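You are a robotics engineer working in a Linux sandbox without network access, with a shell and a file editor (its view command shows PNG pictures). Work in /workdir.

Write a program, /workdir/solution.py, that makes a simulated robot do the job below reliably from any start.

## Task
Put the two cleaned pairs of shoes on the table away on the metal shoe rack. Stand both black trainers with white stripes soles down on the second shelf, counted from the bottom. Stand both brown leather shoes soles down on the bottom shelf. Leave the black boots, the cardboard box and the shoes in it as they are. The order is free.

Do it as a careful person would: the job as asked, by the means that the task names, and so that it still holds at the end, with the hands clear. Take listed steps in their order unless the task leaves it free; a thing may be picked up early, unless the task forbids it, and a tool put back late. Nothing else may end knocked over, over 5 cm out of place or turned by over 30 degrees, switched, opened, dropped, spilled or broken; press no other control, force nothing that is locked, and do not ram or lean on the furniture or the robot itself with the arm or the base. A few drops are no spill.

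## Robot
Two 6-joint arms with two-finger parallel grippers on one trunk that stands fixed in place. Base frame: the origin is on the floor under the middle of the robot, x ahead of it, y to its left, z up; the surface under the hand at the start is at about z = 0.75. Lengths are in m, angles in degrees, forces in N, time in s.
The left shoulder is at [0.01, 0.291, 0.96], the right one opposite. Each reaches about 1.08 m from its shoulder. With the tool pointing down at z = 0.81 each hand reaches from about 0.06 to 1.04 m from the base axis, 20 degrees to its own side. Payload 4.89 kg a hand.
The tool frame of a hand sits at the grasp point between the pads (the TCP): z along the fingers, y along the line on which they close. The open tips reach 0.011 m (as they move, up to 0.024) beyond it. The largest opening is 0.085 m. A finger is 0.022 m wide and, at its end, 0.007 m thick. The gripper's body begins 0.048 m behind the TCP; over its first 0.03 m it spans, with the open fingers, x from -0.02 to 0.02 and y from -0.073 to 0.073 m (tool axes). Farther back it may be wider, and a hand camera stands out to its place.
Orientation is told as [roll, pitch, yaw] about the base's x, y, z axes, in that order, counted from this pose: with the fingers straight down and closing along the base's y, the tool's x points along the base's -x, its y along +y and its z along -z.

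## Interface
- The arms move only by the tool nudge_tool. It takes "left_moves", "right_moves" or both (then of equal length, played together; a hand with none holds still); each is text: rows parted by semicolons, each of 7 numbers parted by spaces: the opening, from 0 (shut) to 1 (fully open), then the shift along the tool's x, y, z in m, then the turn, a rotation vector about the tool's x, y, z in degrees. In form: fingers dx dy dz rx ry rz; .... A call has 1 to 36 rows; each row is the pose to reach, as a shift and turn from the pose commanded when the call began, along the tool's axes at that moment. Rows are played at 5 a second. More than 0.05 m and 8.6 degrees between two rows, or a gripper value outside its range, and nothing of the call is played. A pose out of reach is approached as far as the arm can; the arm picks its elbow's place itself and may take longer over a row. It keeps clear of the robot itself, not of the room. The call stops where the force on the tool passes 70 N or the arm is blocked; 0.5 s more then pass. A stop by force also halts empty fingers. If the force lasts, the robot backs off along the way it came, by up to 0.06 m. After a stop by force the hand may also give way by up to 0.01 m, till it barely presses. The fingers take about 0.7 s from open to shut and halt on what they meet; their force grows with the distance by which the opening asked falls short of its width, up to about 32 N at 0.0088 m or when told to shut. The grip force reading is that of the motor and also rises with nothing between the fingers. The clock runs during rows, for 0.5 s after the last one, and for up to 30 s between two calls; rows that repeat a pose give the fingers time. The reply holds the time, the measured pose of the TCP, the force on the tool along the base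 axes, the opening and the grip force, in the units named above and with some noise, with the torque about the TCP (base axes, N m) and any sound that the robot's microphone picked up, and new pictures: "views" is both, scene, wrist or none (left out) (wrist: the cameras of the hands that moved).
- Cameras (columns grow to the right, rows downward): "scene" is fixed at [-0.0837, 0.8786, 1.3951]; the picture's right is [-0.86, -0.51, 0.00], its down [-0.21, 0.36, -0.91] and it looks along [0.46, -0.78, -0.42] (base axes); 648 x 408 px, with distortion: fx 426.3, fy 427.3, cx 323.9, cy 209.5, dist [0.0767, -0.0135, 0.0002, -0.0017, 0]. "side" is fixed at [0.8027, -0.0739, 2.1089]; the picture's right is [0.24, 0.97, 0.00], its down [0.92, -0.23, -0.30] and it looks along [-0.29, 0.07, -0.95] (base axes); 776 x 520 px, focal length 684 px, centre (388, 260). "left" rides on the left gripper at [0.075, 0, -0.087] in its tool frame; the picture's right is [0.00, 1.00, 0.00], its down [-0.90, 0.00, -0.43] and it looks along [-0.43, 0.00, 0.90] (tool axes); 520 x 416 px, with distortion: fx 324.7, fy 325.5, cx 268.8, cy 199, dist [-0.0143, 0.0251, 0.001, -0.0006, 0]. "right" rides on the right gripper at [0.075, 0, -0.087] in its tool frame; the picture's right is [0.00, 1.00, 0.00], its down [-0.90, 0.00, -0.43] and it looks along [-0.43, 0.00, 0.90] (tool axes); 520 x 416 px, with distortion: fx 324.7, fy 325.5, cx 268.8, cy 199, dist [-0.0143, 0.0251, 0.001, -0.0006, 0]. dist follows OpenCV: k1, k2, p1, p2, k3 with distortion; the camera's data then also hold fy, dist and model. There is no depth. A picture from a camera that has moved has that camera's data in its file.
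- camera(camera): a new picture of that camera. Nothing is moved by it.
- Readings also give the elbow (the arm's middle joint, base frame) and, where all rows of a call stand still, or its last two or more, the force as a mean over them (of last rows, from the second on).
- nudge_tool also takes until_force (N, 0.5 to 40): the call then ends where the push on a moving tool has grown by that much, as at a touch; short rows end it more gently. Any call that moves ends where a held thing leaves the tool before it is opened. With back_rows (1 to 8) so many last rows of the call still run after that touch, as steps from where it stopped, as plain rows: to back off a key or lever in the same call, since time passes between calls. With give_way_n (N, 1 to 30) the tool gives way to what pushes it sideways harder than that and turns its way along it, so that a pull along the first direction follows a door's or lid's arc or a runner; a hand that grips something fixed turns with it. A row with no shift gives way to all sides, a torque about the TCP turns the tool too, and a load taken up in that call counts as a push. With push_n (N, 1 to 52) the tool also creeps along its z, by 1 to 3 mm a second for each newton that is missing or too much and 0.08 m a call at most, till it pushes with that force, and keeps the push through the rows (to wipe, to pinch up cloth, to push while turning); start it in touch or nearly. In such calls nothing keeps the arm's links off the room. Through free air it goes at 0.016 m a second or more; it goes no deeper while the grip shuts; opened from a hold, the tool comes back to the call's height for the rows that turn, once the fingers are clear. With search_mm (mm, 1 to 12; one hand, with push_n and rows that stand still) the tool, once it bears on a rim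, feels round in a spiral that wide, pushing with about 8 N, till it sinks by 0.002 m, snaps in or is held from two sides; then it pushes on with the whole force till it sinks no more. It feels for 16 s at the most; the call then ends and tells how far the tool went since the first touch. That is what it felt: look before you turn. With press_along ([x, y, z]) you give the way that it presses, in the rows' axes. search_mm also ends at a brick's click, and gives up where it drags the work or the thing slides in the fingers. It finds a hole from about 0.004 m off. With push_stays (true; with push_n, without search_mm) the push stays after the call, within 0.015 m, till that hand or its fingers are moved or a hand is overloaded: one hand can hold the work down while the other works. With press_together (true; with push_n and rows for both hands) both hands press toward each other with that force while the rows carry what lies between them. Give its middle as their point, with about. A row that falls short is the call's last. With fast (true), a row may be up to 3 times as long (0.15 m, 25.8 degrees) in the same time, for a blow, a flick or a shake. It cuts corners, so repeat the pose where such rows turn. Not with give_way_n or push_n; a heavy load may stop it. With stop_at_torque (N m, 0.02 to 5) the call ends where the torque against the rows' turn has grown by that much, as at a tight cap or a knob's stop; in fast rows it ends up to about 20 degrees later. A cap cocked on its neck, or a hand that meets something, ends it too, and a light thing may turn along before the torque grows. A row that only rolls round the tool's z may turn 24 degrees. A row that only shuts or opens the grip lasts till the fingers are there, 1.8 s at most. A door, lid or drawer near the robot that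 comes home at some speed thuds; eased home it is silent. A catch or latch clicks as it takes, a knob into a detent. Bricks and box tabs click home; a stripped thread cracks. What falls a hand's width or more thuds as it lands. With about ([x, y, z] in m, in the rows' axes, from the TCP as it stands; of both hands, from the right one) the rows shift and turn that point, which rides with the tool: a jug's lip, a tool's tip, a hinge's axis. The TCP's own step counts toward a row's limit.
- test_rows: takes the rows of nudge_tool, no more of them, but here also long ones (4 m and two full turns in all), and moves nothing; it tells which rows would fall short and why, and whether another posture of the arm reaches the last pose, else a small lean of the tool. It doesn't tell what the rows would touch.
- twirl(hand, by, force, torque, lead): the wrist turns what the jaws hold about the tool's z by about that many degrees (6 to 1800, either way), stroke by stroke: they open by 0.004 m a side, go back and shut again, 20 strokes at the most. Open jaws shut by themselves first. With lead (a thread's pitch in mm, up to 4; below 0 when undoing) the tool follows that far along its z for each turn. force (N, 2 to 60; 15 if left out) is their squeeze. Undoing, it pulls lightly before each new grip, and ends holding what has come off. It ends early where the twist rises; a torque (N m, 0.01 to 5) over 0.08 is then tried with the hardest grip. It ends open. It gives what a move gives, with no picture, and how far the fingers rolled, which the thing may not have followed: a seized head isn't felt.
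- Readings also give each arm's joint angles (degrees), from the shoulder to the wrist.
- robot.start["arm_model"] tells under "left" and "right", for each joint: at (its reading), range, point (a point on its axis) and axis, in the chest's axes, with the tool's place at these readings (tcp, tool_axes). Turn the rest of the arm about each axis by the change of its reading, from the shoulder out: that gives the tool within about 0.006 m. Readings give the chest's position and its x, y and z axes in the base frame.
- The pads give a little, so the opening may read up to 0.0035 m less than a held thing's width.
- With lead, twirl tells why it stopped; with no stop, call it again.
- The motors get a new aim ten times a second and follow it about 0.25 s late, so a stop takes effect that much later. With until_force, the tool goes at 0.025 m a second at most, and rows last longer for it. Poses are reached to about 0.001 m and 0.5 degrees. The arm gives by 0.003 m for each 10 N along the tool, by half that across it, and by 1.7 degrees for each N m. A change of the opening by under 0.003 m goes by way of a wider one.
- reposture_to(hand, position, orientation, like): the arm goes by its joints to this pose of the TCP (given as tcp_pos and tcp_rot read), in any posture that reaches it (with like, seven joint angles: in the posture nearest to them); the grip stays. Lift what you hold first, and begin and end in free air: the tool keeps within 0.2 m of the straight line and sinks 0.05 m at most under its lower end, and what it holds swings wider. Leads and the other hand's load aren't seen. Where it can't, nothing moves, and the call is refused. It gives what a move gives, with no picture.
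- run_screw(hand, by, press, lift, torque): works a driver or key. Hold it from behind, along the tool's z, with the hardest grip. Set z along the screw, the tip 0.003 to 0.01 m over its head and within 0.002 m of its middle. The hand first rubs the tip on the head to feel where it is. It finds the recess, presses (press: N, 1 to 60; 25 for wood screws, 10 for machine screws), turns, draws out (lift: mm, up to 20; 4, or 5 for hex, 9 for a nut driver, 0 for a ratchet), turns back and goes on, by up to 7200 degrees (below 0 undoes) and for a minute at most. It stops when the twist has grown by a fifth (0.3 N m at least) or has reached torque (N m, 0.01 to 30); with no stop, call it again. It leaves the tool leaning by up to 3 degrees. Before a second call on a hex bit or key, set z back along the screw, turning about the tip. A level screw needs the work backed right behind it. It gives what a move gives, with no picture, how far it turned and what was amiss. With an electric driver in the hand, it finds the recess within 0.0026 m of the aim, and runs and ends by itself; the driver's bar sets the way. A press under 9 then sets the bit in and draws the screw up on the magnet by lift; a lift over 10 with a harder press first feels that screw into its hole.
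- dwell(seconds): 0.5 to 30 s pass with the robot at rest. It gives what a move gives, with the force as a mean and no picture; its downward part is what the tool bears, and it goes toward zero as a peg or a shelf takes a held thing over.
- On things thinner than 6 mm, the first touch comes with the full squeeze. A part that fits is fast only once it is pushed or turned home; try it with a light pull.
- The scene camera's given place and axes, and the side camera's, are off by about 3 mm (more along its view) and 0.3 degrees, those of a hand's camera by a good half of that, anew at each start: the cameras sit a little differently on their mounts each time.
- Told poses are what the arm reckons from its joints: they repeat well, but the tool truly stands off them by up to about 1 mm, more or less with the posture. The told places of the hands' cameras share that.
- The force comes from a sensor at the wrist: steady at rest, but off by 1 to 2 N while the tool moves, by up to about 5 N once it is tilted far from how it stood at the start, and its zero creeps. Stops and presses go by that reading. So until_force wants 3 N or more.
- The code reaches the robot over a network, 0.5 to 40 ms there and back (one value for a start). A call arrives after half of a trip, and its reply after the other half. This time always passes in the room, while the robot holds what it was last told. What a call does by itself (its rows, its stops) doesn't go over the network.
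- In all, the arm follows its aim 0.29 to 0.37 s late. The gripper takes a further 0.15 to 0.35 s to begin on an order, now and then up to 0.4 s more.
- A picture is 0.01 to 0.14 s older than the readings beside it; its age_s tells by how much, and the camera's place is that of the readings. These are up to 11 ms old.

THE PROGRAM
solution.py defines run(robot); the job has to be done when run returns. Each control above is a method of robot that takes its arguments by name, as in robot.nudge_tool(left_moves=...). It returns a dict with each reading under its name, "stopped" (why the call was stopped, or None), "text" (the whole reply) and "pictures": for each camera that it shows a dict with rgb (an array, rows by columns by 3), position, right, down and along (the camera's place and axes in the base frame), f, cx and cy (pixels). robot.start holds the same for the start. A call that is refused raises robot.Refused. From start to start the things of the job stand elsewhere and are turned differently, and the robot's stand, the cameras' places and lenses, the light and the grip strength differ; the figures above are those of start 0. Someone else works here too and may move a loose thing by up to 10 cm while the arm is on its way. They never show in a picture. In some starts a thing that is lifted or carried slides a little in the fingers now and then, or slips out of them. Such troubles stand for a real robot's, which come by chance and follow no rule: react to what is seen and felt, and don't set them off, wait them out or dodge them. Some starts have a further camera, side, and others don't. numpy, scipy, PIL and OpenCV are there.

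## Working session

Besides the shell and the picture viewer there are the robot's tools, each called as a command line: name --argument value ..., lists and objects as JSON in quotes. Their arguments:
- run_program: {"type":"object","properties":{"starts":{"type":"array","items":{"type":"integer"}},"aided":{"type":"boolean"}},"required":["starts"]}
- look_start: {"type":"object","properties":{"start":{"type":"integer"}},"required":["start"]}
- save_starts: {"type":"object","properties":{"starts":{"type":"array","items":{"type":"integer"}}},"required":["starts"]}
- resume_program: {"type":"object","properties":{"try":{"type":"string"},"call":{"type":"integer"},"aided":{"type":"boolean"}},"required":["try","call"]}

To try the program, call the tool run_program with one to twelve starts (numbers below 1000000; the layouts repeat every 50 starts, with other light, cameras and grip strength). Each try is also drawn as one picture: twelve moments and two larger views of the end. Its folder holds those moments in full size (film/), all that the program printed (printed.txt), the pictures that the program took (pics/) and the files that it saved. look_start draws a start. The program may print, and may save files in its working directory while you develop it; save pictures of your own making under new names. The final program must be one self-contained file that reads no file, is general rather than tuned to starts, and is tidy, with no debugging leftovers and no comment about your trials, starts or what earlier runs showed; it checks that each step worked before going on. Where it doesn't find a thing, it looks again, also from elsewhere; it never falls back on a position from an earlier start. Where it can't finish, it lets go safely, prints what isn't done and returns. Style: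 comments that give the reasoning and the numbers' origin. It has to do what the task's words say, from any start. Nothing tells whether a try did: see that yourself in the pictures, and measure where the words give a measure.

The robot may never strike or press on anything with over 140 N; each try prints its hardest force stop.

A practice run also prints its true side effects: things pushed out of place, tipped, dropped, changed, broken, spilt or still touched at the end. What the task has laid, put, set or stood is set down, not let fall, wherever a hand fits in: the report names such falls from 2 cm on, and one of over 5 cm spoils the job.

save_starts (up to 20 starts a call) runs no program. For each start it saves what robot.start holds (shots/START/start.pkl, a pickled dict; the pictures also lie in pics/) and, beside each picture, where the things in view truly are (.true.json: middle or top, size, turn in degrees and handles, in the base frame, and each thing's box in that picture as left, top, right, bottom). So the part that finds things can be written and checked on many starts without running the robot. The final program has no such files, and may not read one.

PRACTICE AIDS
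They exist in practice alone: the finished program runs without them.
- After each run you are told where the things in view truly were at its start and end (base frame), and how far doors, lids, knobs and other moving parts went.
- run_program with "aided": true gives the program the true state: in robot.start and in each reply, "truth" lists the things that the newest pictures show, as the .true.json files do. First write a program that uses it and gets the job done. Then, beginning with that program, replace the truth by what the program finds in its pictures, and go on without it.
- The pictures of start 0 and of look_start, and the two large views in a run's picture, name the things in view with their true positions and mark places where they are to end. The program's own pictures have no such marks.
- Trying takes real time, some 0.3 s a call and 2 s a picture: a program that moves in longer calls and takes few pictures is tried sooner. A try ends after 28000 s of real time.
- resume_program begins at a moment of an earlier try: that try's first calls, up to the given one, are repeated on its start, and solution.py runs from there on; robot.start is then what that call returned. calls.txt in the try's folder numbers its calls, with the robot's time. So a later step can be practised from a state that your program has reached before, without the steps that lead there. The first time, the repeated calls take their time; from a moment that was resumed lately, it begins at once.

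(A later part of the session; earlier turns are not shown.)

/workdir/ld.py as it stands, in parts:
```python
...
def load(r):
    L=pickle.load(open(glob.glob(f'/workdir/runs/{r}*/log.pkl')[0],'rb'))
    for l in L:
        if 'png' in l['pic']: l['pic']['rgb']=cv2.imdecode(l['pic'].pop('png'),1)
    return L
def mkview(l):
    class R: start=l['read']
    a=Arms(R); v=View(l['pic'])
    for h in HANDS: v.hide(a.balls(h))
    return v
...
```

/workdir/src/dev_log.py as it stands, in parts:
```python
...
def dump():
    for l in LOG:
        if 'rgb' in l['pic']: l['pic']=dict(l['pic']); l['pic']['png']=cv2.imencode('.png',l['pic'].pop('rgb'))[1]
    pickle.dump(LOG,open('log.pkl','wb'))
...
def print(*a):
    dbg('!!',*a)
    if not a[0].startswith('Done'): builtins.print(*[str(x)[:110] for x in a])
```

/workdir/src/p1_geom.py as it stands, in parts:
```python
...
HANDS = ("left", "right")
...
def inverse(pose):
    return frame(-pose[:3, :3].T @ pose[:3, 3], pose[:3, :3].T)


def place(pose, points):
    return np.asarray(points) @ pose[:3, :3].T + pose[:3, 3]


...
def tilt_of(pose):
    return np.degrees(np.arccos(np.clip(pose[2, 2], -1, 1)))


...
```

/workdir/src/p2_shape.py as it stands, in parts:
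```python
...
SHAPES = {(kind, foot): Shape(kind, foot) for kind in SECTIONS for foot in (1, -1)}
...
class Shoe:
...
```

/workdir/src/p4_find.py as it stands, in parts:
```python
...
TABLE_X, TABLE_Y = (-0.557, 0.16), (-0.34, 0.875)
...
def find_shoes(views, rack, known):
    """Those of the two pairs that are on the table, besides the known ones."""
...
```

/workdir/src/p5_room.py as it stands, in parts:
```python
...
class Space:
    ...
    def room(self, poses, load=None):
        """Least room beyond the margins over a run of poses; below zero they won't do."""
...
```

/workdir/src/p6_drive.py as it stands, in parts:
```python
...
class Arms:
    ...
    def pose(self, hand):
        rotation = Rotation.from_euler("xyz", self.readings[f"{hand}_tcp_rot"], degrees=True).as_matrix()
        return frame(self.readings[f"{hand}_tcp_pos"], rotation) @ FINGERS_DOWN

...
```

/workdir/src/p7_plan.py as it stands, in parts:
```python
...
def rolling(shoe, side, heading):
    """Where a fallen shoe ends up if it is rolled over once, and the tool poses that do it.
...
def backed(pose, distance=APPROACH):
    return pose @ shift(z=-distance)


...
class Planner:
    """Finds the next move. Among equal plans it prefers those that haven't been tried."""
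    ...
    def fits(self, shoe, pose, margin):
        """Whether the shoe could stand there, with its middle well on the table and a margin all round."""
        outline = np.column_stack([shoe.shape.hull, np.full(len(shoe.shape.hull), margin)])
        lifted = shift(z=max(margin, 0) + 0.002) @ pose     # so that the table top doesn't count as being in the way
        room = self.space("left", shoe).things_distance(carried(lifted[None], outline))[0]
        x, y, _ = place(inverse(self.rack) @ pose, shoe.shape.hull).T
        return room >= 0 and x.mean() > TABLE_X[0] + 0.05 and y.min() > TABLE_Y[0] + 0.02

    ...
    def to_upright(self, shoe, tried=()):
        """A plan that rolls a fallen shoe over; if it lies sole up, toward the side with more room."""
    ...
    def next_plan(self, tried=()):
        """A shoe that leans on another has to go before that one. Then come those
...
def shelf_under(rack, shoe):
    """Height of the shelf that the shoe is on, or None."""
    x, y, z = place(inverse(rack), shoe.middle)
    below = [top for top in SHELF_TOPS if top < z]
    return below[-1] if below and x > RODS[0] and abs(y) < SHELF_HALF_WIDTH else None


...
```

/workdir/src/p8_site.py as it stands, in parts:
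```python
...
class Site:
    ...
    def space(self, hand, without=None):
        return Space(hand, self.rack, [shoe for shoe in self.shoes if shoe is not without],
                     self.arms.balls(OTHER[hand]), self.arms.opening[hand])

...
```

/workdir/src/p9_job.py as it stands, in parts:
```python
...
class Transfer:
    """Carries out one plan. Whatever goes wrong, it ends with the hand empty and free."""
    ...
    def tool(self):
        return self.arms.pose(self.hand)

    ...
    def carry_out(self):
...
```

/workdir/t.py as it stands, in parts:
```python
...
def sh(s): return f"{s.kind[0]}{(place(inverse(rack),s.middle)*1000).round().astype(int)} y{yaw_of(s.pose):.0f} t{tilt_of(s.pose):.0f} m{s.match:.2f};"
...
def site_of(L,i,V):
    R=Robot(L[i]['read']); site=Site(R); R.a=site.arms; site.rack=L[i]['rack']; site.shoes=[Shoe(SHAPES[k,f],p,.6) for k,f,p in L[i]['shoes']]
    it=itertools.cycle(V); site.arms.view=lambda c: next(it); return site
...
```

```bash
cd /workdir; cat build.sh; cat src/p9_job.py
```

```text
#!/bin/bash
cd /workdir
cat src/p[0-9]*.py > solution.py
case $1 in
 final) ;;
 log) cat src/dev_log.py src/dev_run.py >> solution.py;;
 *) cat src/dev_log.py src/dev_run.py src/dev_$1.py >> solution.py;;
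esac
python3 -m py_compile solution.py
# --------------------------------------------------------------------------
# Moving one shoe
# --------------------------------------------------------------------------

EMPTY = 0.003       # a collar with its lining is 8 to 17 mm between the pads, empty fingers read nothing


class Transfer:
    """Carries out one plan. Whatever goes wrong, it ends with the hand empty and free."""

    def __init__(self, site, plan, second_go):
        self.site, self.arms, self.plan = site, site.arms, plan
        self.hand, self.shoe, self.grip = plan.hand, plan.shoe, plan.grip
        self.second_go = second_go      # a move from here has failed, yet the shoe was found here again
        self.home = None                # the tool's pose where it lifted the shoe
        self.entry = None               # the tool's pose in front of the rack, while it is farther in
        self.width = 0.0

    @property
    def tool(self):
        return self.arms.pose(self.hand)

    @property
    def space(self):
        return self.site.space(self.hand, without=self.shoe)

    @property
    def load(self):
        return load_balls(self.shoe.shape, inverse(self.grip))

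    def carry_out(self):
        self.site.park(OTHER[self.hand])
        if self.plan.task == "roll over":
            self.roll_over()
        elif self.plan.task != "push":
            self.move_by_collar({"shelve": self.shelve, "turn": self.stand, "drag": self.drag}[self.plan.task])
        if self.plan.task in ("shelve", "push"):
            self.push_home()

    def move_by_collar(self, move):
        self.approach(PINCH_OPENING)
        try:
            self.pinch()
            move()
        except Setback:
            if self.home is not None and self.arms.width(self.hand) > EMPTY:
                self.put_back()
            raise
        finally:
            self.let_go()

    def approach(self, opening):
        """Go to 10 cm before the grip and see from there that the shoe is still in its place."""
        self.site.travel(self.hand, backed(self.shoe.pose @ self.grip), opening)
        view = self.arms.view(self.hand)
        freedom = IN_AIR if tilt_of(self.shoe.pose) > 1 else ON_LEVEL
        # From so near the fingers hide much of the shoe, so a little less than a good match will do.
        if fit_shoe([view], self.shoe, 0.004, freedom).match < 0.38 and not self.second_go:
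            raise Setback("the shoe is no longer where it was seen")
        others = [shoe for shoe in self.site.shoes if shoe is not self.shoe]
        self.shoe.pose = fit_shoe(self.site.views + [view], self.shoe, 0.004, freedom, others).pose

    def roll_over(self):
        """Rolling the shoe takes a pull of about 2 N, for which a push of 6 N gives friction enough."""
        self.approach(0.0)
        way = shift(*(self.shoe.pose - self.plan.origin)[:3, 3]) @ self.plan.way
        self.arms.move(self.hand, backed(way[0], 0.03))
        self.arms.feel(self.hand, backed(way[0], -0.015), 4, step=0.002)
        if self.arms.readings["stopped"]:
            self.arms.play(self.hand, shift(z=self.tool[2, 3] - way[0, 2, 3]) @ way[1:], push_n=6)
            self.shoe.pose = self.plan.goal
        self.arms.move(self.hand, backed(self.tool), step=0.015)

    def pinch(self):
        """One finger goes into the shoe and one stays outside; the opening tells that they hold its wall."""
        goal = self.shoe.pose @ self.grip
        self.arms.move(self.hand, backed(goal, 0.075))
        # A knuckle may come to rest on the heel 1 cm early; the pads are 4 cm long, so that will do.
        if self.arms.feel(self.hand, goal, 6, step=0.005) > 0.014:
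            raise Setback("the fingers met something above the collar")
        if self.arms.readings["stopped"]:
            self.arms.move(self.hand, backed(self.tool, 0.003))
        self.arms.set_fingers(self.hand, 0.0)
        self.width = self.arms.width(self.hand)
        if not 0.004 < self.width < 0.022:
            raise Setback("the fingers didn't close on the collar")
        self.grip = inverse(self.shoe.pose) @ self.tool

    def drag(self):
        """Only the heel is raised a little; the toe may trail on the table."""
        goal = shift(*(self.plan.goal - self.plan.origin)[:3, 3]) @ self.tool
        self.arms.move(self.hand, shift(z=0.008) @ self.tool)
        short = self.arms.feel(self.hand, shift(z=0.008) @ goal, 12)
        self.set_down()
        if short > 0.015:
            raise Setback("the shoe caught on something")

    def lift(self):
        self.home = self.tool
        raised = self.space.clear_above(self.tool, self.load)
        self.arms.move(self.hand, shift(z=0.1) @ self.tool if raised is None else raised, step=0.025)
        self.check_hold()

    def carry(self, goal):
        legs = None if goal is None else self.space.route(self.tool, goal, self.load)
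        if legs is None:
            raise Setback("there is no free way for the shoe")
        self.arms.follow(self.hand, legs, step=0.035, angle=6.5)

    def see_load(self):
        """How the shoe really hangs, seen from the side by the other hand; None if that can't be told."""
        self.shoe.pose = self.tool @ inverse(self.grip)
        side = 1 if self.hand == "left" else -1
        views = self.site.look(OTHER[self.hand], self.shoe.middle,
                               [(side * heading, elevation, distance) for distance in (0.38, 0.46)
                                for elevation in (40, 55, 70) for heading in (75, 55, 35)])
        self.site.park(OTHER[self.hand])
        seen = fit_shoe(views, self.shoe, 0.03, IN_AIR)
        return seen if seen.match > GOOD_MATCH else None

    def check_hold(self, closely=False):
        """The collar's thickness varies, so a slide mostly changes the opening; a picture tells how far it went."""
        width, self.width = self.width, self.arms.width(self.hand)
        changed = abs(width - self.width) > 0.001
        if self.width > EMPTY and (closely or changed):
            seen = self.see_load()
            if seen:
                ends = np.outer((-0.1, 0.12), (1, 0, 0))
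                heel, toe = place(seen.pose, ends) - place(self.shoe.pose, ends)
                # The way into the rack leaves this much room under the heel and about the toe.
                if heel[2] < -0.012 or np.linalg.norm(toe) > 0.03:
                    self.grip = inverse(seen.pose) @ self.tool
                    raise Setback("the shoe has slid in the fingers")
            elif changed or not self.second_go:
                raise Setback("the shoe doesn't hang as it should")
        if self.arms.width(self.hand) < EMPTY:
            raise Setback("the shoe has slipped out")

    def lower(self, goal):
        """Straight down until the shoe bears; tells how far above the goal that was.

        7 N is twice the shoe's weight, so both toe and heel are down by then."""
        below = shift(z=goal[2, 3] - 0.015 - self.tool[2, 3]) @ self.tool
        return self.arms.feel(self.hand, below, 7, step=0.002) - 0.015

    def set_down(self):
        early = self.lower(self.plan.goal @ self.grip)
        if self.arms.width(self.hand) < EMPTY:
            raise Setback("the shoe has slipped out")
        if early > 0.03:        # more than it can slide in the fingers
            raise Setback("the shoe came down on something")
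        x, y = (self.tool @ inverse(self.grip))[:2, 3]
        self.shoe.pose = standing(x, y, self.plan.goal[2, 3], yaw_of(self.plan.goal))

    def stand(self):
        """Carry the shoe to its new place on the table."""
        self.lift()
        self.carry(self.space.clear_above(self.plan.goal @ self.plan.grip, self.load))
        self.check_hold()
        self.set_down()

    def shelve(self):
        """Carry the shoe to the rack and feel it in; 9 N is gentle, yet well above the sensor's error."""
        self.lift()
        depth, y = (inverse(self.site.rack) @ self.plan.goal)[:2, 3]
        entry, nearly, above = (pose @ self.grip for pose in insertion(self.site.rack, self.shoe.shape, depth, y))
        self.carry(entry)
        self.check_hold(closely=True)
        self.entry = entry
        self.shoe.pose = self.plan.goal     # should it slip out from here on, it is looked for on the shelf too
        short = self.arms.feel(self.hand, nearly, 9, step=0.007)
        if short < 0.012:
            short = self.arms.feel(self.hand, above, 9)
        if 0.006 < short < 0.04:
            # A shoe that has sagged meets the rods early, but it can still go on level.
            self.arms.move(self.hand, shift(z=0.004) @ self.tool)
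            short = self.arms.feel(self.hand, shift(z=self.tool[2, 3] - above[2, 3]) @ above, 9)
        if short > 0.015:
            raise Setback("the shoe caught on the rack")
        self.set_down()

    def put_back(self):
        """Return the shoe to where it stood; if no free way is known, feel the way there."""
        if self.entry is not None:
            self.arms.feel(self.hand, shift(z=0.004) @ self.tool, 9)
            self.arms.feel(self.hand, self.entry, 15)
        try:
            self.carry(self.space.clear_above(self.home, self.load))
        except Setback:
            if self.arms.width(self.hand) > EMPTY:
                self.arms.feel(self.hand, shift(z=max(0.1, self.tool[2, 3] - self.home[2, 3])) @ self.home, 12)
        if self.arms.width(self.hand) > EMPTY:
            self.lower(self.home)
        self.shoe.pose = self.plan.origin

    def let_go(self):
        """Open, and leave the shoe the way the fingers came, or upward if there is no room for that."""
        self.arms.set_fingers(self.hand, PINCH_OPENING)
        ways = [backed(self.tool), shift(z=0.08) @ self.tool, backed(self.tool, 0.05)]
        self.arms.move(self.hand, max(ways, key=lambda way: min(self.space.room(way), -0.005)), step=0.02)

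    def push_home(self):
        """Slide the shoe the last 3 cm, until its heel is flush with the rack's front."""
        rack = self.site.rack
        x, y, z = heel_of(rack, self.shoe)
        # At this pitch the fingertips reach 20 mm ahead of the TCP and meet the heel just above its sole.
        start, end = (rack @ tool_pose((tip - 0.02, y, z + 0.04), 0, 42) for tip in (x - 0.03, SHELF_FRONT))
        if x < SHELF_FRONT - 0.008 and self.site.try_travel(self.hand, start, 0.25):
            short = self.arms.feel(self.hand, end, 12)
            self.shoe.pose = self.shoe.pose @ shift(x=max(0, SHELF_FRONT - x - short))
            self.arms.move(self.hand, backed(shift(x=-0.02) @ self.tool, 0.02))


# --------------------------------------------------------------------------
# The job
# --------------------------------------------------------------------------

ROUNDS = 24     # four shoes need four to eight moves; the rest is for setbacks


def count_done(site, kind):
    return sum(shoe.kind == kind and shoe.match > 0 and is_put_away(site.rack, shoe) for shoe in site.shoes)


def put_shoes_away(site):
    """Look, make one move, and look again, until the pictures show all four shoes in their places."""
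    tried, idle = [], 0
    for _ in range(ROUNDS):
        try:
            site.survey()
            plan = Planner(site.rack, site.shoes).next_plan(tried)
            idle = 0 if plan else idle + 1
            if plan:
                second_go = any(gap(other.origin, plan.origin)[0] < 0.01 for other in tried)
                tried.append(plan)
                Transfer(site, plan, second_go).carry_out()
            elif idle == 2 or all(count_done(site, kind) == 2 for kind in SECTIONS):
                return
        except Setback as setback:
            print(f"Setback: {setback}.")


def run(robot):
    site = Site(robot)
    try:
        if site.locate_rack():
            put_shoes_away(site)
        else:
            print("The shoe rack wasn't found.")
        for hand in HANDS:
            site.try_travel(hand, PARKED[hand])
    except Setback as setback:
        print(f"Setback: {setback}.")
    for kind, name in (("trainer", "trainers are on the second"), ("leather", "leather shoes are on the bottom")):
        count = count_done(site, kind)
        print(f"{'Done' if count == 2 else 'Not done'}: {count} of 2 {name} shelf.")
```

```bash
cd /workdir; cp -r src bak/src_021; cat t.py; echo ------; cat src/p7_plan.py
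```

```text
# offline exercise of survey() and of every Transfer task with a stand-in robot that just follows its rows
from dbg import *
import ast,builtins
src=open('solution.py').read(); tree=ast.parse(src)
names={n.id for n in ast.walk(tree) if isinstance(n,ast.Name) and isinstance(n.ctx,ast.Load)}|{n.attr for n in ast.walk(tree) if isinstance(n,ast.Attribute)}
defs={n.name for n in ast.walk(tree) if isinstance(n,(ast.FunctionDef,ast.ClassDef))}|{n.id for n in ast.walk(tree) if isinstance(n,ast.Name) and isinstance(n.ctx,ast.Store)}|{n.arg for n in ast.walk(tree) if isinstance(n,ast.arg)}
print('unused',sorted(defs-names)); print('undefined',sorted({n.id for n in ast.walk(tree) if isinstance(n,ast.Name)}-defs-set(dir(builtins))))
def sh(s): return f"{s.kind[0]}{(place(inverse(rack),s.middle)*1000).round().astype(int)} y{yaw_of(s.pose):.0f} t{tilt_of(s.pose):.0f} m{s.match:.2f};"
class Robot:
    class Refused(Exception): pass
    def __init__(s,read): s.start=dict(read); s.r=dict(read); s.a=None
    def nudge_tool(s,**k):
        h='left' if 'left_moves' in k else 'right'; rows=np.array([r.split() for r in k[h+'_moves'].split(';')],float); assert len(rows)<=36
        P=[np.eye(4)]+[frame(r[1:4],Rotation.from_rotvec(r[4:],degrees=True).as_matrix()) for r in rows]
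        assert all(gap(a,b)[0]<.05 and gap(a,b)[1]<8.6 for a,b in zip(P,P[1:]))
        p=s.a.pose(h)@P[-1]@inverse(FINGERS_DOWN); s.r=dict(s.r)
        s.r.update({h+'_tcp_pos':list(p[:3,3]),h+'_tcp_rot':list(Rotation.from_matrix(p[:3,:3]).as_euler('xyz',degrees=True)),h+'_opening':max(.01,rows[-1,0]*.085),'stopped':'touch' if k.get('until_force')==4 else None}); return s.r
def site_of(L,i,V):
    R=Robot(L[i]['read']); site=Site(R); R.a=site.arms; site.rack=L[i]['rack']; site.shoes=[Shoe(SHAPES[k,f],p,.6) for k,f,p in L[i]['shoes']]
    it=itertools.cycle(V); site.arms.view=lambda c: next(it); return site
L=load('020_start77'); rack=L[20]['rack']; V=[mkview(l) for l in L[16:24]]; site=site_of(L,16,V); site.shelf_views=lambda *a: []
Transfer.see_load=lambda s: Shoe(s.shoe.shape,s.shoe.pose.copy()) if not setattr(s.shoe,'pose',s.tool@inverse(s.grip)) else 0
for k in range(2): site.survey(); print(*map(sh,site.shoes),flush=True)
p=Planner(rack,site.shoes).next_plan(); print(p.task,p.hand,sh(p.shoe)); Transfer(site,p,True).carry_out(); print('ok',sh(p.shoe))
p.shoe.pose=shift(x=-.05)@p.shoe.pose; p=Planner(rack,site.shoes).next_plan(); print(p.task); Transfer(site,p,True).carry_out(); print('ok',sh(p.shoe))
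L=load('020_start71'); rack=L[90]['rack']; V=[mkview(l) for l in L[90:94]]; site=site_of(L,90,V); site.views=V; site.shoes+=find_shoes(V,rack,site.shoes)
for k in range(4):
    p=Planner(rack,site.shoes).next_plan()
    if not p: print('no plan'); break
    print(p.task,p.hand,sh(p.shoe),end=' -> '); site.views=[]; site.arms.view=lambda c: V[0]; fs=fit_shoe; fit_shoe=lambda v,s,*a,**k: s
    Transfer(site,p,True).carry_out(); print(sh(p.shoe))
------
# --------------------------------------------------------------------------
# Choosing what to do next
# --------------------------------------------------------------------------

# The fingers pinch one side of the collar. The weight hangs 6 cm ahead of them and would
# turn the shoe in the pads, so each grip sits where the heel then bears against the finger.
# Rows: TCP in the shoe's frame (x, y, z), the tool's pitch, the wall's angle to the shoe's axis, and how
# far the tool leans inward with the wall. A deep grip can't lean much: a knuckle would meet the far rim.
# Only the first, flat grip fits under the shelf above; the steeper ones need less room behind the heel.
GRIPS = {"trainer": [(-0.068, 0.029, 0.087, 44, -4, 3), (-0.100, 0.028, 0.089, 10, 2, 6),
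                     (-0.105, 0.028, 0.089, 0, 4, 6)],
         "leather": [(-0.062, 0.028, 0.060, 45, -4, 1), (-0.072, 0.028, 0.055, 20, -4, 2),
                     (-0.088, 0.027, 0.060, 4, 0, 4)]}
PINCH_OPENING = 0.34    # 29 mm: the inner finger then runs down the middle of the 45 mm opening
SOLE_EDGE = 0.047       # from the shoe's middle line, just ahead of its waist
APPROACH = 0.1          # from here the fingertips clear the heel and the camera sees the opening
PAIR_SPACING = 0.165    # leaves room for the gripper's knuckles beside the first shoe
# Heels jut out from a shelf and are in the gripper's way underneath. The boots stand on the
# right, so the trainers go to the left, and the leather shoes to the right again.
PAIR_MIDDLES = {"trainer": (0.11, 0.13), "leather": (-0.125, -0.06, 0, 0.06, 0.12)}
PARKED = {"left": tool_pose((0.2, 0.72, 1.28), 45), "right": tool_pose((0.30, -0.36, 1.30), 0)}


def grips_of(kind, flat_only=False):
    """Tool poses in the shoe's frame; a steep hand may also turn its camera toward the toe."""
    poses = []
    for x, y, z, pitch, angle, lean in GRIPS[kind][:1 if flat_only else None]:
        for side in (1, -1):
            pose = tool_pose((x, side * y, z), side * angle, pitch, side * lean)
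            poses += [pose] if pitch > 10 else [pose, pose @ turn("z", 180)]
    return poses


def dragging_grips(kind):
    """Grips at the lowest point of the collar, from all sides. They needn't bear the shoe's weight."""
    x, z = {"trainer": (-0.088, 0.087), "leather": (-0.08, 0.06)}[kind]
    return [tool_pose((x, side * 0.028, z), 0, pitch, side * lean) @ turn("z", spin)
            for lean in (4, -10) for pitch in (15, 0, 30, -15, -30) for side in (1, -1)
            for spin in ((0, 180) if pitch < 10 else (0,))]


def rolling(shoe, side, heading):
    """Where a fallen shoe ends up if it is rolled over once, and the tool poses that do it.

    One on its side rolls over the sole's lower edge onto the sole; one that lies sole up rolls over
    its collar until the given side is on top. The shut fingertips, 24 mm beyond the TCP, bear on the
    sole and follow it round. From four fifths of the way on, the shoe settles by its own weight."""
    if tilt_of(shoe.pose) < 135:
        pivot, touch, end = (0.02, -side * SOLE_EDGE, 0), (0.02, side * SOLE_EDGE, 0.015), np.eye(4)
    else:
        pivot, touch = (0.02, -side * 0.026, 0.8 * shoe.shape.height), (0.02, -side * 0.015, 0.003)
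        end = shift(z=0.012) @ turn("x", side * ON_SIDE)
    x, y, _ = place(shoe.pose, pivot)
    goal = standing(x, y, TABLE, yaw_of(shoe.pose)) @ end @ shift(*-np.array(pivot))
    return goal, np.array([tool_pose(place(pose, touch) + (0, 0, 0.024), heading)
                           for pose in Leg(shoe.pose, goal, pivot, 0).at(np.linspace(0, 0.8, 30))])


def backed(pose, distance=APPROACH):
    return pose @ shift(z=-distance)


def looking(target, heading, elevation, distance):
    """Tool pose whose camera sees the target 8 degrees off its axis, on the side away from the fingers."""
    aside = np.degrees(np.arcsin(-CAMERA_AXIS[0])) - 8
    pose = tool_pose((0, 0, 0), heading, 90 - aside - elevation)
    sight = np.array([-np.sin(np.radians(aside)), 0, np.cos(np.radians(aside))])
    return shift(*target) @ pose @ shift(*-(CAMERA + distance * sight))


def insertion(rack, shape, depth, y):
    """The shoe's poses on its way onto its shelf: in front of the rack, nearly in, just above the rods.

    It goes in high and toe up, as far as the 16 cm between two shelves allow, because a
    shoe only ever sags in the fingers. It comes down as the gripper nears the rod above."""
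    top = SHELF_OF[shape.kind]
    high = min(0.04, 0.148 - shape.height)
    return [rack @ shift(x, y, top + z) @ turn("y", -toe_up) for x, z, toe_up in (
        (RODS[0] - 0.045 - shape.length / 2, high + 0.004, 3), (depth - 0.04, high, 2), (depth, 0.006, 0))]


@dataclass
class Plan:
    """One move of one shoe."""
    hand: str
    shoe: Shoe
    grip: np.ndarray        # the tool in the shoe's frame
    goal: np.ndarray        # where the shoe is to stand
    task: str               # "shelve", "turn", "drag", "roll over" or "push"
    way: np.ndarray = None  # the tool's poses, if the shoe is to be rolled over

    def __post_init__(self):
        self.origin = self.shoe.pose


class Planner:
    """Finds the next move. Among equal plans it prefers those that haven't been tried."""

    def __init__(self, rack, shoes):
        self.rack, self.shoes = rack, shoes

    def space(self, hand, without=None, opening=PINCH_OPENING):
        parked = PARKED[OTHER[hand]][None]
        other = np.vstack([posture(OTHER[hand], parked)[1][0], carried(parked, hand_balls(1.0))[0]])
        return Space(hand, self.rack, [shoe for shoe in self.shoes if shoe is not without], other, opening)

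    def reach_room(self, hand, shoe, grip, pose=None):
        """Room for the hand on its last stretch to a grip, the shoe being where it is or at pose."""
        tool = (shoe.pose if pose is None else pose) @ grip
        return self.space(hand, shoe).room(Leg(backed(tool), tool).at([0, 0.35, 0.7, 1]))

    def clear_above(self, hand, shoe, pose, grip):
        """The lowest tool pose straight above a grip at which the held shoe is clear of everything."""
        return self.space(hand, shoe).clear_above(pose @ grip, load_balls(shoe.shape, inverse(grip)))

    def slots(self, kind):
        """Places along the shelf, best first: a pair stands side by side."""
        mates = [place(inverse(self.rack), shoe.middle)[1] for shoe in self.shoes
                 if shoe.kind == kind and shelf_under(self.rack, shoe) == SHELF_OF[kind]]
        if mates:
            wanted = [mates[0] + side * (PAIR_SPACING + more) for more in (0, -0.02, 0.04, 0.1) for side in (1, -1)]
        else:
            wanted = [middle + side * PAIR_SPACING / 2 for middle in PAIR_MIDDLES[kind] for side in (1, -1)]
        return [y for y in wanted if abs(y) < SHELF_HALF_WIDTH - 0.085]

    def way_in(self, hand, shoe, grip, y):
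        """How deep this grip can set the shoe into the rack at y, or None.

        The gripper meets the front rod of the shelf above before the shoe is fully in."""
        space = self.space(hand, shoe)
        for depth in np.arange(-0.04, -0.062, -0.005):      # farther out, the front rod would miss the heel
            tools = [pose @ grip for pose in insertion(self.rack, shoe.shape, depth, y)]
            down = shift(z=-0.006) @ tools[-1]
            path = np.concatenate([Leg(a, b).poses() for a, b in zip(tools, tools[1:])]
                                  + [Leg(down, backed(down)).poses()])
            if space.room(path) >= 0:
                sole = carried(path, load_balls(shoe.shape, inverse(grip), swing=0.02))
                beside = [box_distance(sole, other.pose, other.shape.boxes).min() for other in space.shoes]
                return depth if min(beside, default=1) > 0 else None
        return None

    def to_rack(self, shoe, pose=None, tried=()):
        """A plan that takes the shoe straight to its shelf, from where it is or from pose."""
        pose = shoe.pose if pose is None else pose
        options = [(self.reach_room(hand, shoe, grip, pose), hand, grip)
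                   for hand in HANDS for grip in grips_of(shoe.kind, flat_only=True)]
        options = [option for option in options if option[0] >= 0]
        options.sort(key=lambda option: (was_tried(tried, shoe, *option[1:]), -min(option[0], 0.02),
                                         (option[1] == "left") != (pose[1, 3] > 0)))
        for _, hand, grip in options:
            raised = self.clear_above(hand, shoe, pose, grip)
            for y in self.slots(shoe.kind) if raised is not None else ():
                depth = self.way_in(hand, shoe, grip, y)
                if depth is None:
                    continue
                entry = insertion(self.rack, shoe.shape, depth, y)[0] @ grip
                if self.space(hand, shoe).route(raised, entry, load_balls(shoe.shape, inverse(grip)), tries=16):
                    return Plan(hand, shoe, grip, self.rack @ shift(depth, y, SHELF_OF[shoe.kind]), "shelve")
        return None

    def fits(self, shoe, pose, margin):
        """Whether the shoe could stand there, with its middle well on the table and a margin all round."""
        outline = np.column_stack([shoe.shape.hull, np.full(len(shoe.shape.hull), margin)])
        lifted = shift(z=max(margin, 0) + 0.002) @ pose     # so that the table top doesn't count as being in the way
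        room = self.space("left", shoe).things_distance(carried(lifted[None], outline))[0]
        x, y, _ = place(inverse(self.rack) @ pose, shoe.shape.hull).T
        return room >= 0 and x.mean() > TABLE_X[0] + 0.05 and y.min() > TABLE_Y[0] + 0.02

    def free_spots(self, shoe):
        """Places on the table, toe toward the rack, that the shoe fits in; near and straight ones first."""
        spots = []
        for x, y, yaw in itertools.product((-0.305, -0.345, -0.385), np.arange(-0.24, 0.37, 0.04),
                                           (0, 20, -20, 40, -40, 60, -60)):
            pose = self.rack @ standing(x, y, TABLE, yaw)
            if self.fits(shoe, pose, 0.025):
                spots.append((np.linalg.norm(pose[:2, 3] - shoe.pose[:2, 3]) + 0.003 * abs(yaw), pose))
        return [pose for _, pose in sorted(spots, key=lambda spot: spot[0])]

    def to_table(self, shoe, tried=()):
        """A plan that turns the shoe and sets it down where the flat grip has room."""
        options = [(self.reach_room(hand, shoe, grip), hand, grip) for hand in HANDS for grip in grips_of(shoe.kind)]
        options = [(room, hand, grip, self.clear_above(hand, shoe, shoe.pose, grip))
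                   for room, hand, grip in options if room >= 0]
        options = [option for option in options if option[3] is not None]
        options.sort(key=lambda option: (was_tried(tried, shoe, *option[1:3]), -min(option[0], 0.015),
                                         (option[1] == "left") != (shoe.pose[1, 3] > 0)))
        routes = 0
        for spot in self.free_spots(shoe) if options else ():
            if max(self.reach_room(hand, shoe, grip, spot)
                   for hand in HANDS for grip in grips_of(shoe.kind, flat_only=True)) < 0.012:
                continue
            for _, hand, grip, raised in options:
                above = self.reach_room(hand, shoe, grip, spot) >= 0 and self.clear_above(hand, shoe, spot, grip)
                if not isinstance(above, np.ndarray):
                    continue
                routes += 1
                if routes > 60:
                    return None
                if self.space(hand, shoe).route(raised, above, load_balls(shoe.shape, inverse(grip)), tries=16):
                    if self.to_rack(shoe, spot):
                        return Plan(hand, shoe, grip, spot, "turn")
                    break
        return None

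    def to_open(self, shoe, tried=()):
        """A plan that drags the shoe out of a corner, to a place from which there is a plan for it."""
        options = [(hand, grip) for grip in dragging_grips(shoe.kind) for hand in HANDS
                   if self.reach_room(hand, shoe, grip) >= 0]
        options.sort(key=lambda option: was_tried(tried, shoe, *option))
        for distance, direction in itertools.product((0.06, 0.1, 0.15), (180, 135, -135, 90, -90, 45, -45, 0)):
            goal = frame(turn("z", direction)[:3, 0] * distance) @ shoe.pose
            way = Leg(shoe.pose, goal).poses()
            # The shoe's outline is only known to some millimetres, and it may start in touch with something.
            if not self.fits(shoe, goal, 0.015) or not all(self.fits(shoe, pose, -0.01) for pose in way[1:]):
                continue
            for hand, grip in options:
                if self.space(hand, shoe).room([*(way @ grip), backed(goal @ grip)]) >= 0:
                    moved = Shoe(shoe.shape, goal)
                    then = Planner(self.rack, [moved if other is shoe else other for other in self.shoes])
                    if then.to_rack(moved) or then.to_table(moved):
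                        return Plan(hand, shoe, grip, goal, "drag")
                    break
        return None

    def to_upright(self, shoe, tried=()):
        """A plan that rolls a fallen shoe over; if it lies sole up, toward the side with more room."""
        sides = [np.sign(shoe.pose[2, 1])] if tilt_of(shoe.pose) < 135 else [1, -1]
        plans = []
        for side, hand, heading in itertools.product(sides, HANDS, (0, 45, -45, 90, -90, 135, -135)):
            goal, way = rolling(shoe, side, heading)
            room = self.space(hand, shoe, 0.0).room([backed(way[0]), *way, backed(way[-1])])
            if room >= 0 and self.fits(shoe, goal, 0.0):
                upright = goal if len(sides) == 1 else rolling(Shoe(shoe.shape, goal), side, heading)[0]
                plan = Plan(hand, shoe, inverse(shoe.pose) @ way[0], goal, "roll over", way)
                rank = was_tried(tried, shoe, hand, plan.grip), not self.fits(shoe, upright, 0.0), -min(room, 0.02)
                plans.append((rank, plan))
        return min(plans, key=lambda each: each[0])[1] if plans else None

    def to_flush(self, shoe, tried=()):
        """A plan that pushes a shoe on its shelf farther in, if its heel juts out by more than 3 cm."""
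        if shoe.match and heel_of(self.rack, shoe)[0] < SHELF_FRONT - 0.03:
            for hand in HANDS if shoe.pose[1, 3] > 0 else HANDS[::-1]:
                if not was_tried(tried, shoe, hand, np.eye(4)):
                    return Plan(hand, shoe, np.eye(4), shoe.pose, "push")
        return None

    def next_plan(self, tried=()):
        """A shoe that leans on another has to go before that one. Then come those
        that can go straight in, which also makes room to deal with the rest."""
        shelved = [shoe for shoe in self.shoes if is_put_away(self.rack, shoe)]
        waiting = sorted((shoe for shoe in self.shoes if shoe not in shelved), key=lambda shoe: shoe.pose[0, 3])
        upright, leaning, lying = ([shoe for shoe in waiting if low <= tilt_of(shoe.pose) < high]
                                   for low, high in ((0, 15), (15, 55), (55, 181)))
        for make, shoes in ((self.to_rack, leaning), (self.to_table, leaning), (self.to_flush, shelved),
                            (self.to_rack, upright), (self.to_upright, lying), (self.to_table, upright),
                            (self.to_open, upright + leaning)):
            for shoe in shoes:
                plan = make(shoe, tried=tried)
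                if plan:
                    return plan
        return None


def was_tried(plans, shoe, hand, grip):
    """How often this grip has already been tried on a shoe at about this place."""
    return sum(plan.hand == hand and np.allclose(plan.grip, grip) and gap(plan.origin, shoe.pose)[0] < 0.02
               for plan in plans)


def heel_of(rack, shoe):
    return place(inverse(rack) @ shoe.pose, (-shoe.shape.length / 2, 0, 0))


def shelf_under(rack, shoe):
    """Height of the shelf that the shoe is on, or None."""
    x, y, z = place(inverse(rack), shoe.middle)
    below = [top for top in SHELF_TOPS if top < z]
    return below[-1] if below and x > RODS[0] and abs(y) < SHELF_HALF_WIDTH else None


def is_put_away(rack, shoe):
    return shelf_under(rack, shoe) == SHELF_OF[shoe.kind] and tilt_of(shoe.pose) < 15
```

```bash
cd /workdir; cat src/p8_site.py; cat src/p6_drive.py
```

```text
# --------------------------------------------------------------------------
# Getting about and looking
# --------------------------------------------------------------------------

class Site:
    """Where the rack and the shoes are known to be, and the moves of empty hands among them."""

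    def __init__(self, robot):
        self.arms = Arms(robot)
        self.rack = shift(x=0.76)       # until it is found, keep off all the room that it could take up
        self.shoes = []
        self.views = []                 # the newest pictures of the table

    def space(self, hand, without=None):
        return Space(hand, self.rack, [shoe for shoe in self.shoes if shoe is not without],
                     self.arms.balls(OTHER[hand]), self.arms.opening[hand])

    def try_travel(self, hand, goal, opening=1.0):
        """Take the empty hand to the goal if there is a free way."""
        space = self.space(hand)
        space.opening = max(space.opening, opening)
        legs = space.route(self.arms.pose(hand), goal)
        if legs is None:
            return False
        self.arms.opening[hand] = opening
        self.arms.follow(hand, legs)
        return True

    def travel(self, hand, goal, opening=1.0):
        if not self.try_travel(hand, goal, opening):
            raise Setback(f"there is no free way for the {hand} hand")

    def park(self, hand):
        self.travel(hand, PARKED[hand])

    def look(self, hand, target, sights):
        """A list with one picture of the target, from the first free one of (heading, elevation, distance)."""
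        for sight in sights:
            if self.try_travel(hand, looking(target, *sight)):
                return [self.arms.view(hand)]
        return []

    def table_views(self, elevations=(86, 80, 72)):
        """Four pictures from above that overlap, so that each shoe shows whole and from two sides."""
        sights = [(0, elevation, distance) for elevation in elevations for distance in (0.58, 0.5)]
        views = []
        for hand, x, y in (("left", -0.45, 0.33), ("right", -0.45, -0.02),
                           ("right", -0.33, -0.2), ("left", -0.31, 0.15)):
            views += self.look(hand, place(self.rack, (x, y, TABLE)), sights)
        return views

    def shelf_views(self, shoes, elevations):
        """Two pictures of some shoes on a shelf, one from either side of their heels."""
        target = np.mean([shoe.middle for shoe in shoes], axis=0)
        hand = "left" if target[1] > 0 else "right"
        self.park(OTHER[hand])
        views = []
        for side in (1, -1):
            views += self.look(hand, target, [(side * heading, elevation, distance) for heading in (20, 10)
                                              for elevation in elevations for distance in (0.46, 0.4)])
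        return views

    def locate_rack(self):
        """Tells whether the rack was found. Thin tubes blur, so a contrast score of 0.13 is plain enough."""
        for y, z, pitch in ((0.2, 1.2, 38), (0.15, 1.28, 30), (0.25, 1.15, 48)):
            for hand, side in zip(HANDS, (1, -1)):
                self.travel(hand, tool_pose((0.38, side * y, z), 0, pitch))
            rack, score = find_rack([self.arms.view(hand) for hand in HANDS])
            if score > 0.13:
                self.rack = rack
                # Pictures from above tell its distance better, but alone they could mistake one rod for the next.
                rack, score = find_rack(self.table_views(), near=rack)
                if score > 0.13:
                    self.rack = rack
                return True
        return False

    def check_shelves(self):
        """Look for the shoes that were left on the shelves; those that aren't seen there get a match of 0."""
        shelved = [shoe for shoe in self.shoes if shelf_under(self.rack, shoe)]
        for shoe in shelved:
            shoe.match = 0.0
        for elevations, kind in itertools.product(((24, 30), (36, 16)), SECTIONS):
            unseen = [shoe for shoe in shelved if shoe.kind == kind and not shoe.match]
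            views = self.shelf_views(unseen, elevations) if unseen else []
            for shoe in unseen:
                found = find_again(views, shoe, [other for other in shelved if other is not shoe])
                if found:
                    shoe.pose, shoe.match = found.pose, found.match
        return shelved

    def survey(self):
        """Find all four shoes anew: somebody may have moved one, or one may have fallen."""
        before, shelved = self.shoes, self.check_shelves()
        seen = [shoe for shoe in shelved if shoe.match]
        found, self.views = [], []
        for elevations in ((86, 80, 72), (64, 56)):
            if missing_kinds(seen + found):
                self.views += self.table_views(elevations)
                found = find_shoes(self.views, self.rack, seen)
        self.shoes = seen + found
        # One that shows nowhere else may lean on its shelf, or still be on it; then its place stays taken.
        for shoe in before:
            if shoe.kind in missing_kinds(self.shoes) and not any(overlap(shoe, other) for other in self.shoes):
                leaning = find_leaning(self.views, self.rack, shoe, self.shoes)
                if leaning or shoe in shelved:
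                    self.shoes.append(leaning or shoe)


# --------------------------------------------------------------------------
# Driving the robot
# --------------------------------------------------------------------------

class Setback(Exception):
    """A step didn't work; the job takes a new look and plans again."""


class Arms:
    """Moves given as poses in the base frame, and the newest readings."""

    def __init__(self, robot):
        self.robot = robot
        self.readings = robot.start
        self.opening = {hand: 1.0 for hand in HANDS}

    def pose(self, hand):
        rotation = Rotation.from_euler("xyz", self.readings[f"{hand}_tcp_rot"], degrees=True).as_matrix()
        return frame(self.readings[f"{hand}_tcp_pos"], rotation) @ FINGERS_DOWN

    def width(self, hand):
        return self.readings[f"{hand}_opening"]

    def balls(self, hand):
        pose = self.pose(hand)[None]
        gripper = carried(pose, hand_balls(self.width(hand) / FULL_OPENING))
        return np.vstack([np.nan_to_num(posture(hand, pose)[1][0]), gripper[0]])

    def view(self, camera):
        view = View(self.robot.camera(camera=camera)["pictures"][camera])
        for hand in HANDS:
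            view.hide(self.balls(hand))
        return view

    def play(self, hand, poses, **options):
        """One call through these poses; tells why it stopped early, if it did."""
        here = inverse(self.pose(hand))
        rows = []
        for pose in poses:
            step = here @ pose
            numbers = (self.opening[hand], *step[:3, 3], *Rotation.from_matrix(step[:3, :3]).as_rotvec(degrees=True))
            rows.append(" ".join(f"{number:.5f}" for number in numbers))
        try:
            self.readings = self.robot.nudge_tool(**{f"{hand}_moves": "; ".join(rows)}, **options)
        except self.robot.Refused as refusal:
            raise Setback(f"a move was refused: {refusal}") from None
        return self.readings["stopped"]

    def set_fingers(self, hand, opening):
        self.opening[hand] = opening
        self.play(hand, [self.pose(hand)])

    def follow(self, hand, legs, step=0.04, angle=7.0):
        """Run legs through free air, easing in and out of each so that no corner is cut and no load jerked."""
        for leg in legs:
            leg = Leg(self.pose(hand), leg.end, leg.pivot, leg.spin)
            if leg.spin is not None:
                leg.spin += wrap(heading_of(leg.end) - heading_of(leg.start) - leg.spin)
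            length, turned = leg.extent()
            if length < 0.002 and turned < 1.5:
                continue
            rows = int(1.6 * max(length / step, turned / angle)) + 2    # easing makes the middle 1.57 times as fast
            calls = -(-rows // 36)
            rows = -(-rows // calls)
            eased = (1 - np.cos(np.pi * np.arange(1, rows + 1) / rows)) / 2
            for call in range(calls):
                stopped = self.play(hand, leg.at((call + eased) / calls))
                if stopped:
                    raise Setback(f"the {hand} arm was stopped: {stopped}")
            distance, twist = gap(self.pose(hand), leg.end)
            if distance > 0.012 or twist > 4:
                raise Setback(f"the {hand} hand fell short by {distance:.3f} m and {twist:.0f} degrees")

    def move(self, hand, goal, step=0.04):
        self.follow(hand, [Leg(self.pose(hand), goal)], step)

    def feel(self, hand, goal, force, step=0.004):
        """Go slowly toward the goal until something pushes back; tells how far from it the hand ends."""
        start = self.pose(hand)
        length, turned = gap(start, goal)
        rows = int(np.clip(max(length / step, turned / 2), 2, 36))
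        self.play(hand, Leg(start, goal).at(np.arange(1, rows + 1) / rows), until_force=force)
        return gap(self.pose(hand), goal)[0]
```

```bash
cd /workdir; cat > t3.py <<'E'
from dbg import *
src=open('t.py').read()
exec(src[src.index("def sh(s)"):src.index("L=load('020_start77')")])
L=load('020_start71')
for i in range(30,42): print(i,L[i]['tag'],L[i]['cam'],L[i]['read'].get('time'))
rack=L[34]['rack']; V=[mkview(l) for l in L[34:38]]; site=site_of(L,34,V); site.views=V
print(*map(sh,site.shoes))
site.shoes=[s for s in site.shoes if shelf_under(rack,s)]
site.shoes+=find_shoes(V,rack,site.shoes)
print(*map(sh,site.shoes),flush=True)
fit_shoe0=fit_shoe
import __main__
for k in range(2):
    s=[s for s in site.shoes if tilt_of(s.pose)>55]
    if not s: break
    p=Planner(rack,site.shoes).to_upright(s[0])
    if not p: print('no plan'); break
    print(p.task,p.hand,sh(p.shoe),end=' -> ',flush=True); site.views=[]; site.arms.view=lambda c: V[0]; fit_shoe=lambda v,s,*a,**k: s
    p.shoe.match=.6
    Transfer(site,p,True).carry_out(); print(sh(p.shoe))
E
./build.sh final; OMP_NUM_THREADS=1 timeout 400 python3 t3.py; cat dbg.py | head -20; cat ld.py | head -20
```

```text
30 table_views left 271.0
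31 approach left 283.9
32 shelf_views left 309.1
33 shelf_views left 312.0
34 table_views left 316.0
35 table_views right 320.3
36 table_views right 323.0
37 table_views left 325.9
38 approach right 351.1
39 shelf_views left 416.0
40 shelf_views left 418.9
41 table_views left 422.9
t[  -8  186 1110] y-2 t0 m0.60; t[-243  125  814] y85 t0 m0.60; l[-303 -229  792] y12 t0 m0.60; l[-427 -103  792] y178 t0 m0.60;
t[  -8  186 1110] y-2 t0 m0.60; t[-243  125  814] y85 t0 m0.62; l[-427 -102  792] y179 t0 m0.56; l[-339 -260  789] y-19 t162 m0.67;
no plan
from ld import *
def why(sp,poses,load=None):
    poses=np.reshape(poses,(-1,4,4)); j,arm=posture(sp.hand,poses)
    bad=~((j>JOINT_RANGE[:,0])&(j<JOINT_RANGE[:,1]))
    if bad.any(): return f'joint {j[bad.any(1)][0].round()}'
    held=hand_balls(sp.opening)+(0,0,0,HAND_MARGIN); nh=len(held)
    hb=held if load is None else np.vstack([held,load]); held=carried(poses,hb)
    mv=np.concatenate([arm[:,3:]+(0,0,0,ARM_MARGIN),held],1); na=arm.shape[1]-3
    res=[]
    def nm(k): return f'arm{k+3}' if k<na else ('hand' if k-na<nh else 'load')+str(hb[k-na,:3].round(3))
    for name,pose,B in [('F',sp.rack,FURNITURE),('S',np.eye(4),STAND)]+[(s.kind,s.pose,s.shape.boxes) for s in sp.shoes]:
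        for i in range(len(B)):
            d=box_distance(mv[:,:,None],pose,B[i:i+1]).min(0); res.append((round(d.min(),3),f'{name}{i}',nm(d.argmin())))
    res.append((round(ball_distance(held,arm[:,:INNER_ARM]).min()-0.015,3),'self',''))
    res.append((round(ball_distance(mv,sp.other_arm[None]).min()-0.025,3),'other',''))
    return [f'{a} {b} {c}' for a,b,c in sorted(res)[:2]]
def world(i):
    T=truth(i); rack=shift(*[t for t in T if 'top' in t][0]['top'][:2])
    return rack,[Shoe(SHAPES[KIND[t['name']],1],standing(*t['centre'][:2],TABLE,t['yaw'])) for t in T if t['name'] in KIND]
import glob,json,pickle
for _f in sorted(glob.glob('/workdir/src/p[0-9]*.py')): exec(compile(open(_f).read(),_f,'exec'),globals())
from viz import save,mont,gam,load,rect
def truth(i):
    T={}
    for f in glob.glob(f'/workdir/shots/{i}/pics/*.true.json'):
        for t in json.load(open(f))['things']: T[(t['name'],tuple(t.get('centre',t.get('top'))))]=t
    return list(T.values())
def overlay(v,items,scale=2,crop=True,g=0.6):
    im=cv2.resize(gam(v.rgb,g),None,fx=scale,fy=scale,interpolation=cv2.INTER_CUBIC)
    import copy; w=copy.copy(v); w.focal=v.focal*scale; w.centre=(v.centre+0.5)*scale-0.5; w.size=im.shape[:2]
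    allm=np.zeros(w.size,bool)
    for sh,pose in items:
        idx=w.render(sh,pose); lab=np.where(idx>=0,sh.parts[idx],0); allm|=idx>=0
        e=(lab!=np.roll(lab,1,0))|(lab!=np.roll(lab,1,1)); im[e]=im[e]*0.4+np.array([0,150,0])
    if crop and allm.any():
        ys,xs=np.nonzero(allm); cy,cx=(ys.min()+ys.max())//2,(xs.min()+xs.max())//2; n=max(np.ptp(ys),np.ptp(xs))+40
        im=cv2.resize(cv2.getRectSubPix(im,(int(n),int(n)),(float(cx),float(cy))),(480,480),interpolation=cv2.INTER_AREA)
    return im
def load(r):
```

```bash
cd /workdir; cat > t3.py <<'E'
from dbg import *
import pickle,os
src=open('t.py').read()
exec(src[src.index("def sh(s)"):src.index("L=load('020_start77')")])
L=load('020_start71')
rack=L[34]['rack']; V=[mkview(l) for l in L[34:38]]; site=site_of(L,34,V); site.views=V
if os.path.exists('/tmp/s71.pkl'):
    site.shoes=[Shoe(SHAPES[k,f],p,.6) for k,f,p in pickle.load(open('/tmp/s71.pkl','rb'))]
else:
    site.shoes=[s for s in site.shoes if shelf_under(rack,s)]
    site.shoes+=find_shoes(V,rack,site.shoes)
    pickle.dump([([k for k,v in SHAPES.items() if v is s.shape][0]+(s.pose,)) for s in site.shoes],open('/tmp/s71.pkl','wb'))
print(*map(sh,site.shoes),flush=True)
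s=[s for s in site.shoes if tilt_of(s.pose)>55][0]
for shoes in (site.shoes,[x for x in site.shoes if x is s or shelf_under(rack,x)]):
  P=Planner(rack,shoes)
  for side in (1,-1):
    goal,way=rolling(s,side,0)
    print(side,sh(Shoe(s.shape,goal)),'fits',P.fits(s,goal,0),P.fits(s,goal,-.01), place(inverse(rack)@goal,s.shape.hull).min(0).round(3))
    for hand in HANDS:
        print(hand,[round(P.space(hand,s,0.0).room([backed(w[0]),*w,backed(w[-1])]),3) for w in (rolling(s,side,h)[1] for h in (0,45,-45,90,-90,135,-135))])
print(TABLE_X,TABLE_Y)
E
OMP_NUM_THREADS=1 timeout 400 python3 t3.py
```

```text
t[  -8  186 1110] y-2 t0 m0.60; t[-243  125  814] y85 t0 m0.62; l[-427 -102  792] y179 t0 m0.56; l[-339 -260  789] y-19 t162 m0.67;
1 l[-331 -213  793] y-19 t103 m0.00; fits False False [-0.462 -0.25   0.754]
left [-1.0, -1.0, -1.0, -1.0, -1.0, -1.0, -1.0]
right [np.float64(0.011), np.float64(0.015), np.float64(0.015), np.float64(0.024), np.float64(0.024), np.float64(0.015), np.float64(0.015)]
-1 l[-362 -298  793] y-19 t103 m0.00; fits False False [-0.501 -0.372  0.756]
left [-1.0, -1.0, -1.0, -1.0, -1.0, -1.0, -1.0]
right [np.float64(0.046), np.float64(0.046), np.float64(0.046), np.float64(0.046), np.float64(0.046), np.float64(0.031), np.float64(0.046)]
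1 l[-331 -213  793] y-19 t103 m0.00; fits True True [-0.462 -0.25   0.754]
left [-1.0, -1.0, -1.0, -1.0, -1.0, -1.0, -1.0]
right [np.float64(0.048), np.float64(0.048), np.float64(0.048), np.float64(0.048), np.float64(0.048), np.float64(0.025), np.float64(0.048)]
-1 l[-362 -298  793] y-19 t103 m0.00; fits False False [-0.501 -0.372  0.756]
left [-1.0, -1.0, -1.0, -1.0, -1.0, -1.0, -1.0]
right [np.float64(0.046), np.float64(0.046), np.float64(0.046), np.float64(0.046), np.float64(0.046), np.float64(0.031), np.float64(0.046)]
(-0.557, 0.16) (-0.34, 0.875)
```

```bash
cd /workdir; python3 - <<'E'
s=open('t3.py').read()
s=s[:s.index("for shoes in (site.shoes")]
s+='''
site.shoes=[x for x in site.shoes if x is s or shelf_under(rack,x)]
fit_shoe=lambda v,s,*a,**k: s
for k in range(3):
    p=Planner(rack,site.shoes).next_plan()
    if not p: print('no plan'); break
    print(p.task,p.hand,sh(p.shoe),end=' -> ',flush=True); site.views=[]; site.arms.view=lambda c: V[0]
    p.shoe.match=.6
    Transfer.see_load=lambda s: Shoe(s.shoe.shape,s.shoe.pose.copy()) if not setattr(s.shoe,'pose',s.tool@inverse(s.grip)) else 0
    Transfer(site,p,True).carry_out(); print(sh(p.shoe))
'''
open('t3.py','w').write(s)
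E
OMP_NUM_THREADS=1 timeout 400 python3 t3.py
```

```text
t[  -8  186 1110] y-2 t0 m0.60; t[-243  125  814] y85 t0 m0.60; l[-427 -102  792] y179 t0 m0.60; l[-339 -260  789] y-19 t162 m0.60;
roll over right l[-339 -260  789] y-19 t162 m0.60; -> l[-331 -213  793] y-19 t103 m0.60;
roll over right l[-331 -213  793] y-19 t103 m0.60; -> l[-299 -120  792] y-19 t0 m0.60;
shelve right l[-299 -120  792] y-19 t0 m0.60; -> l[-18 -42 914] y0 t0 m0.60;
```

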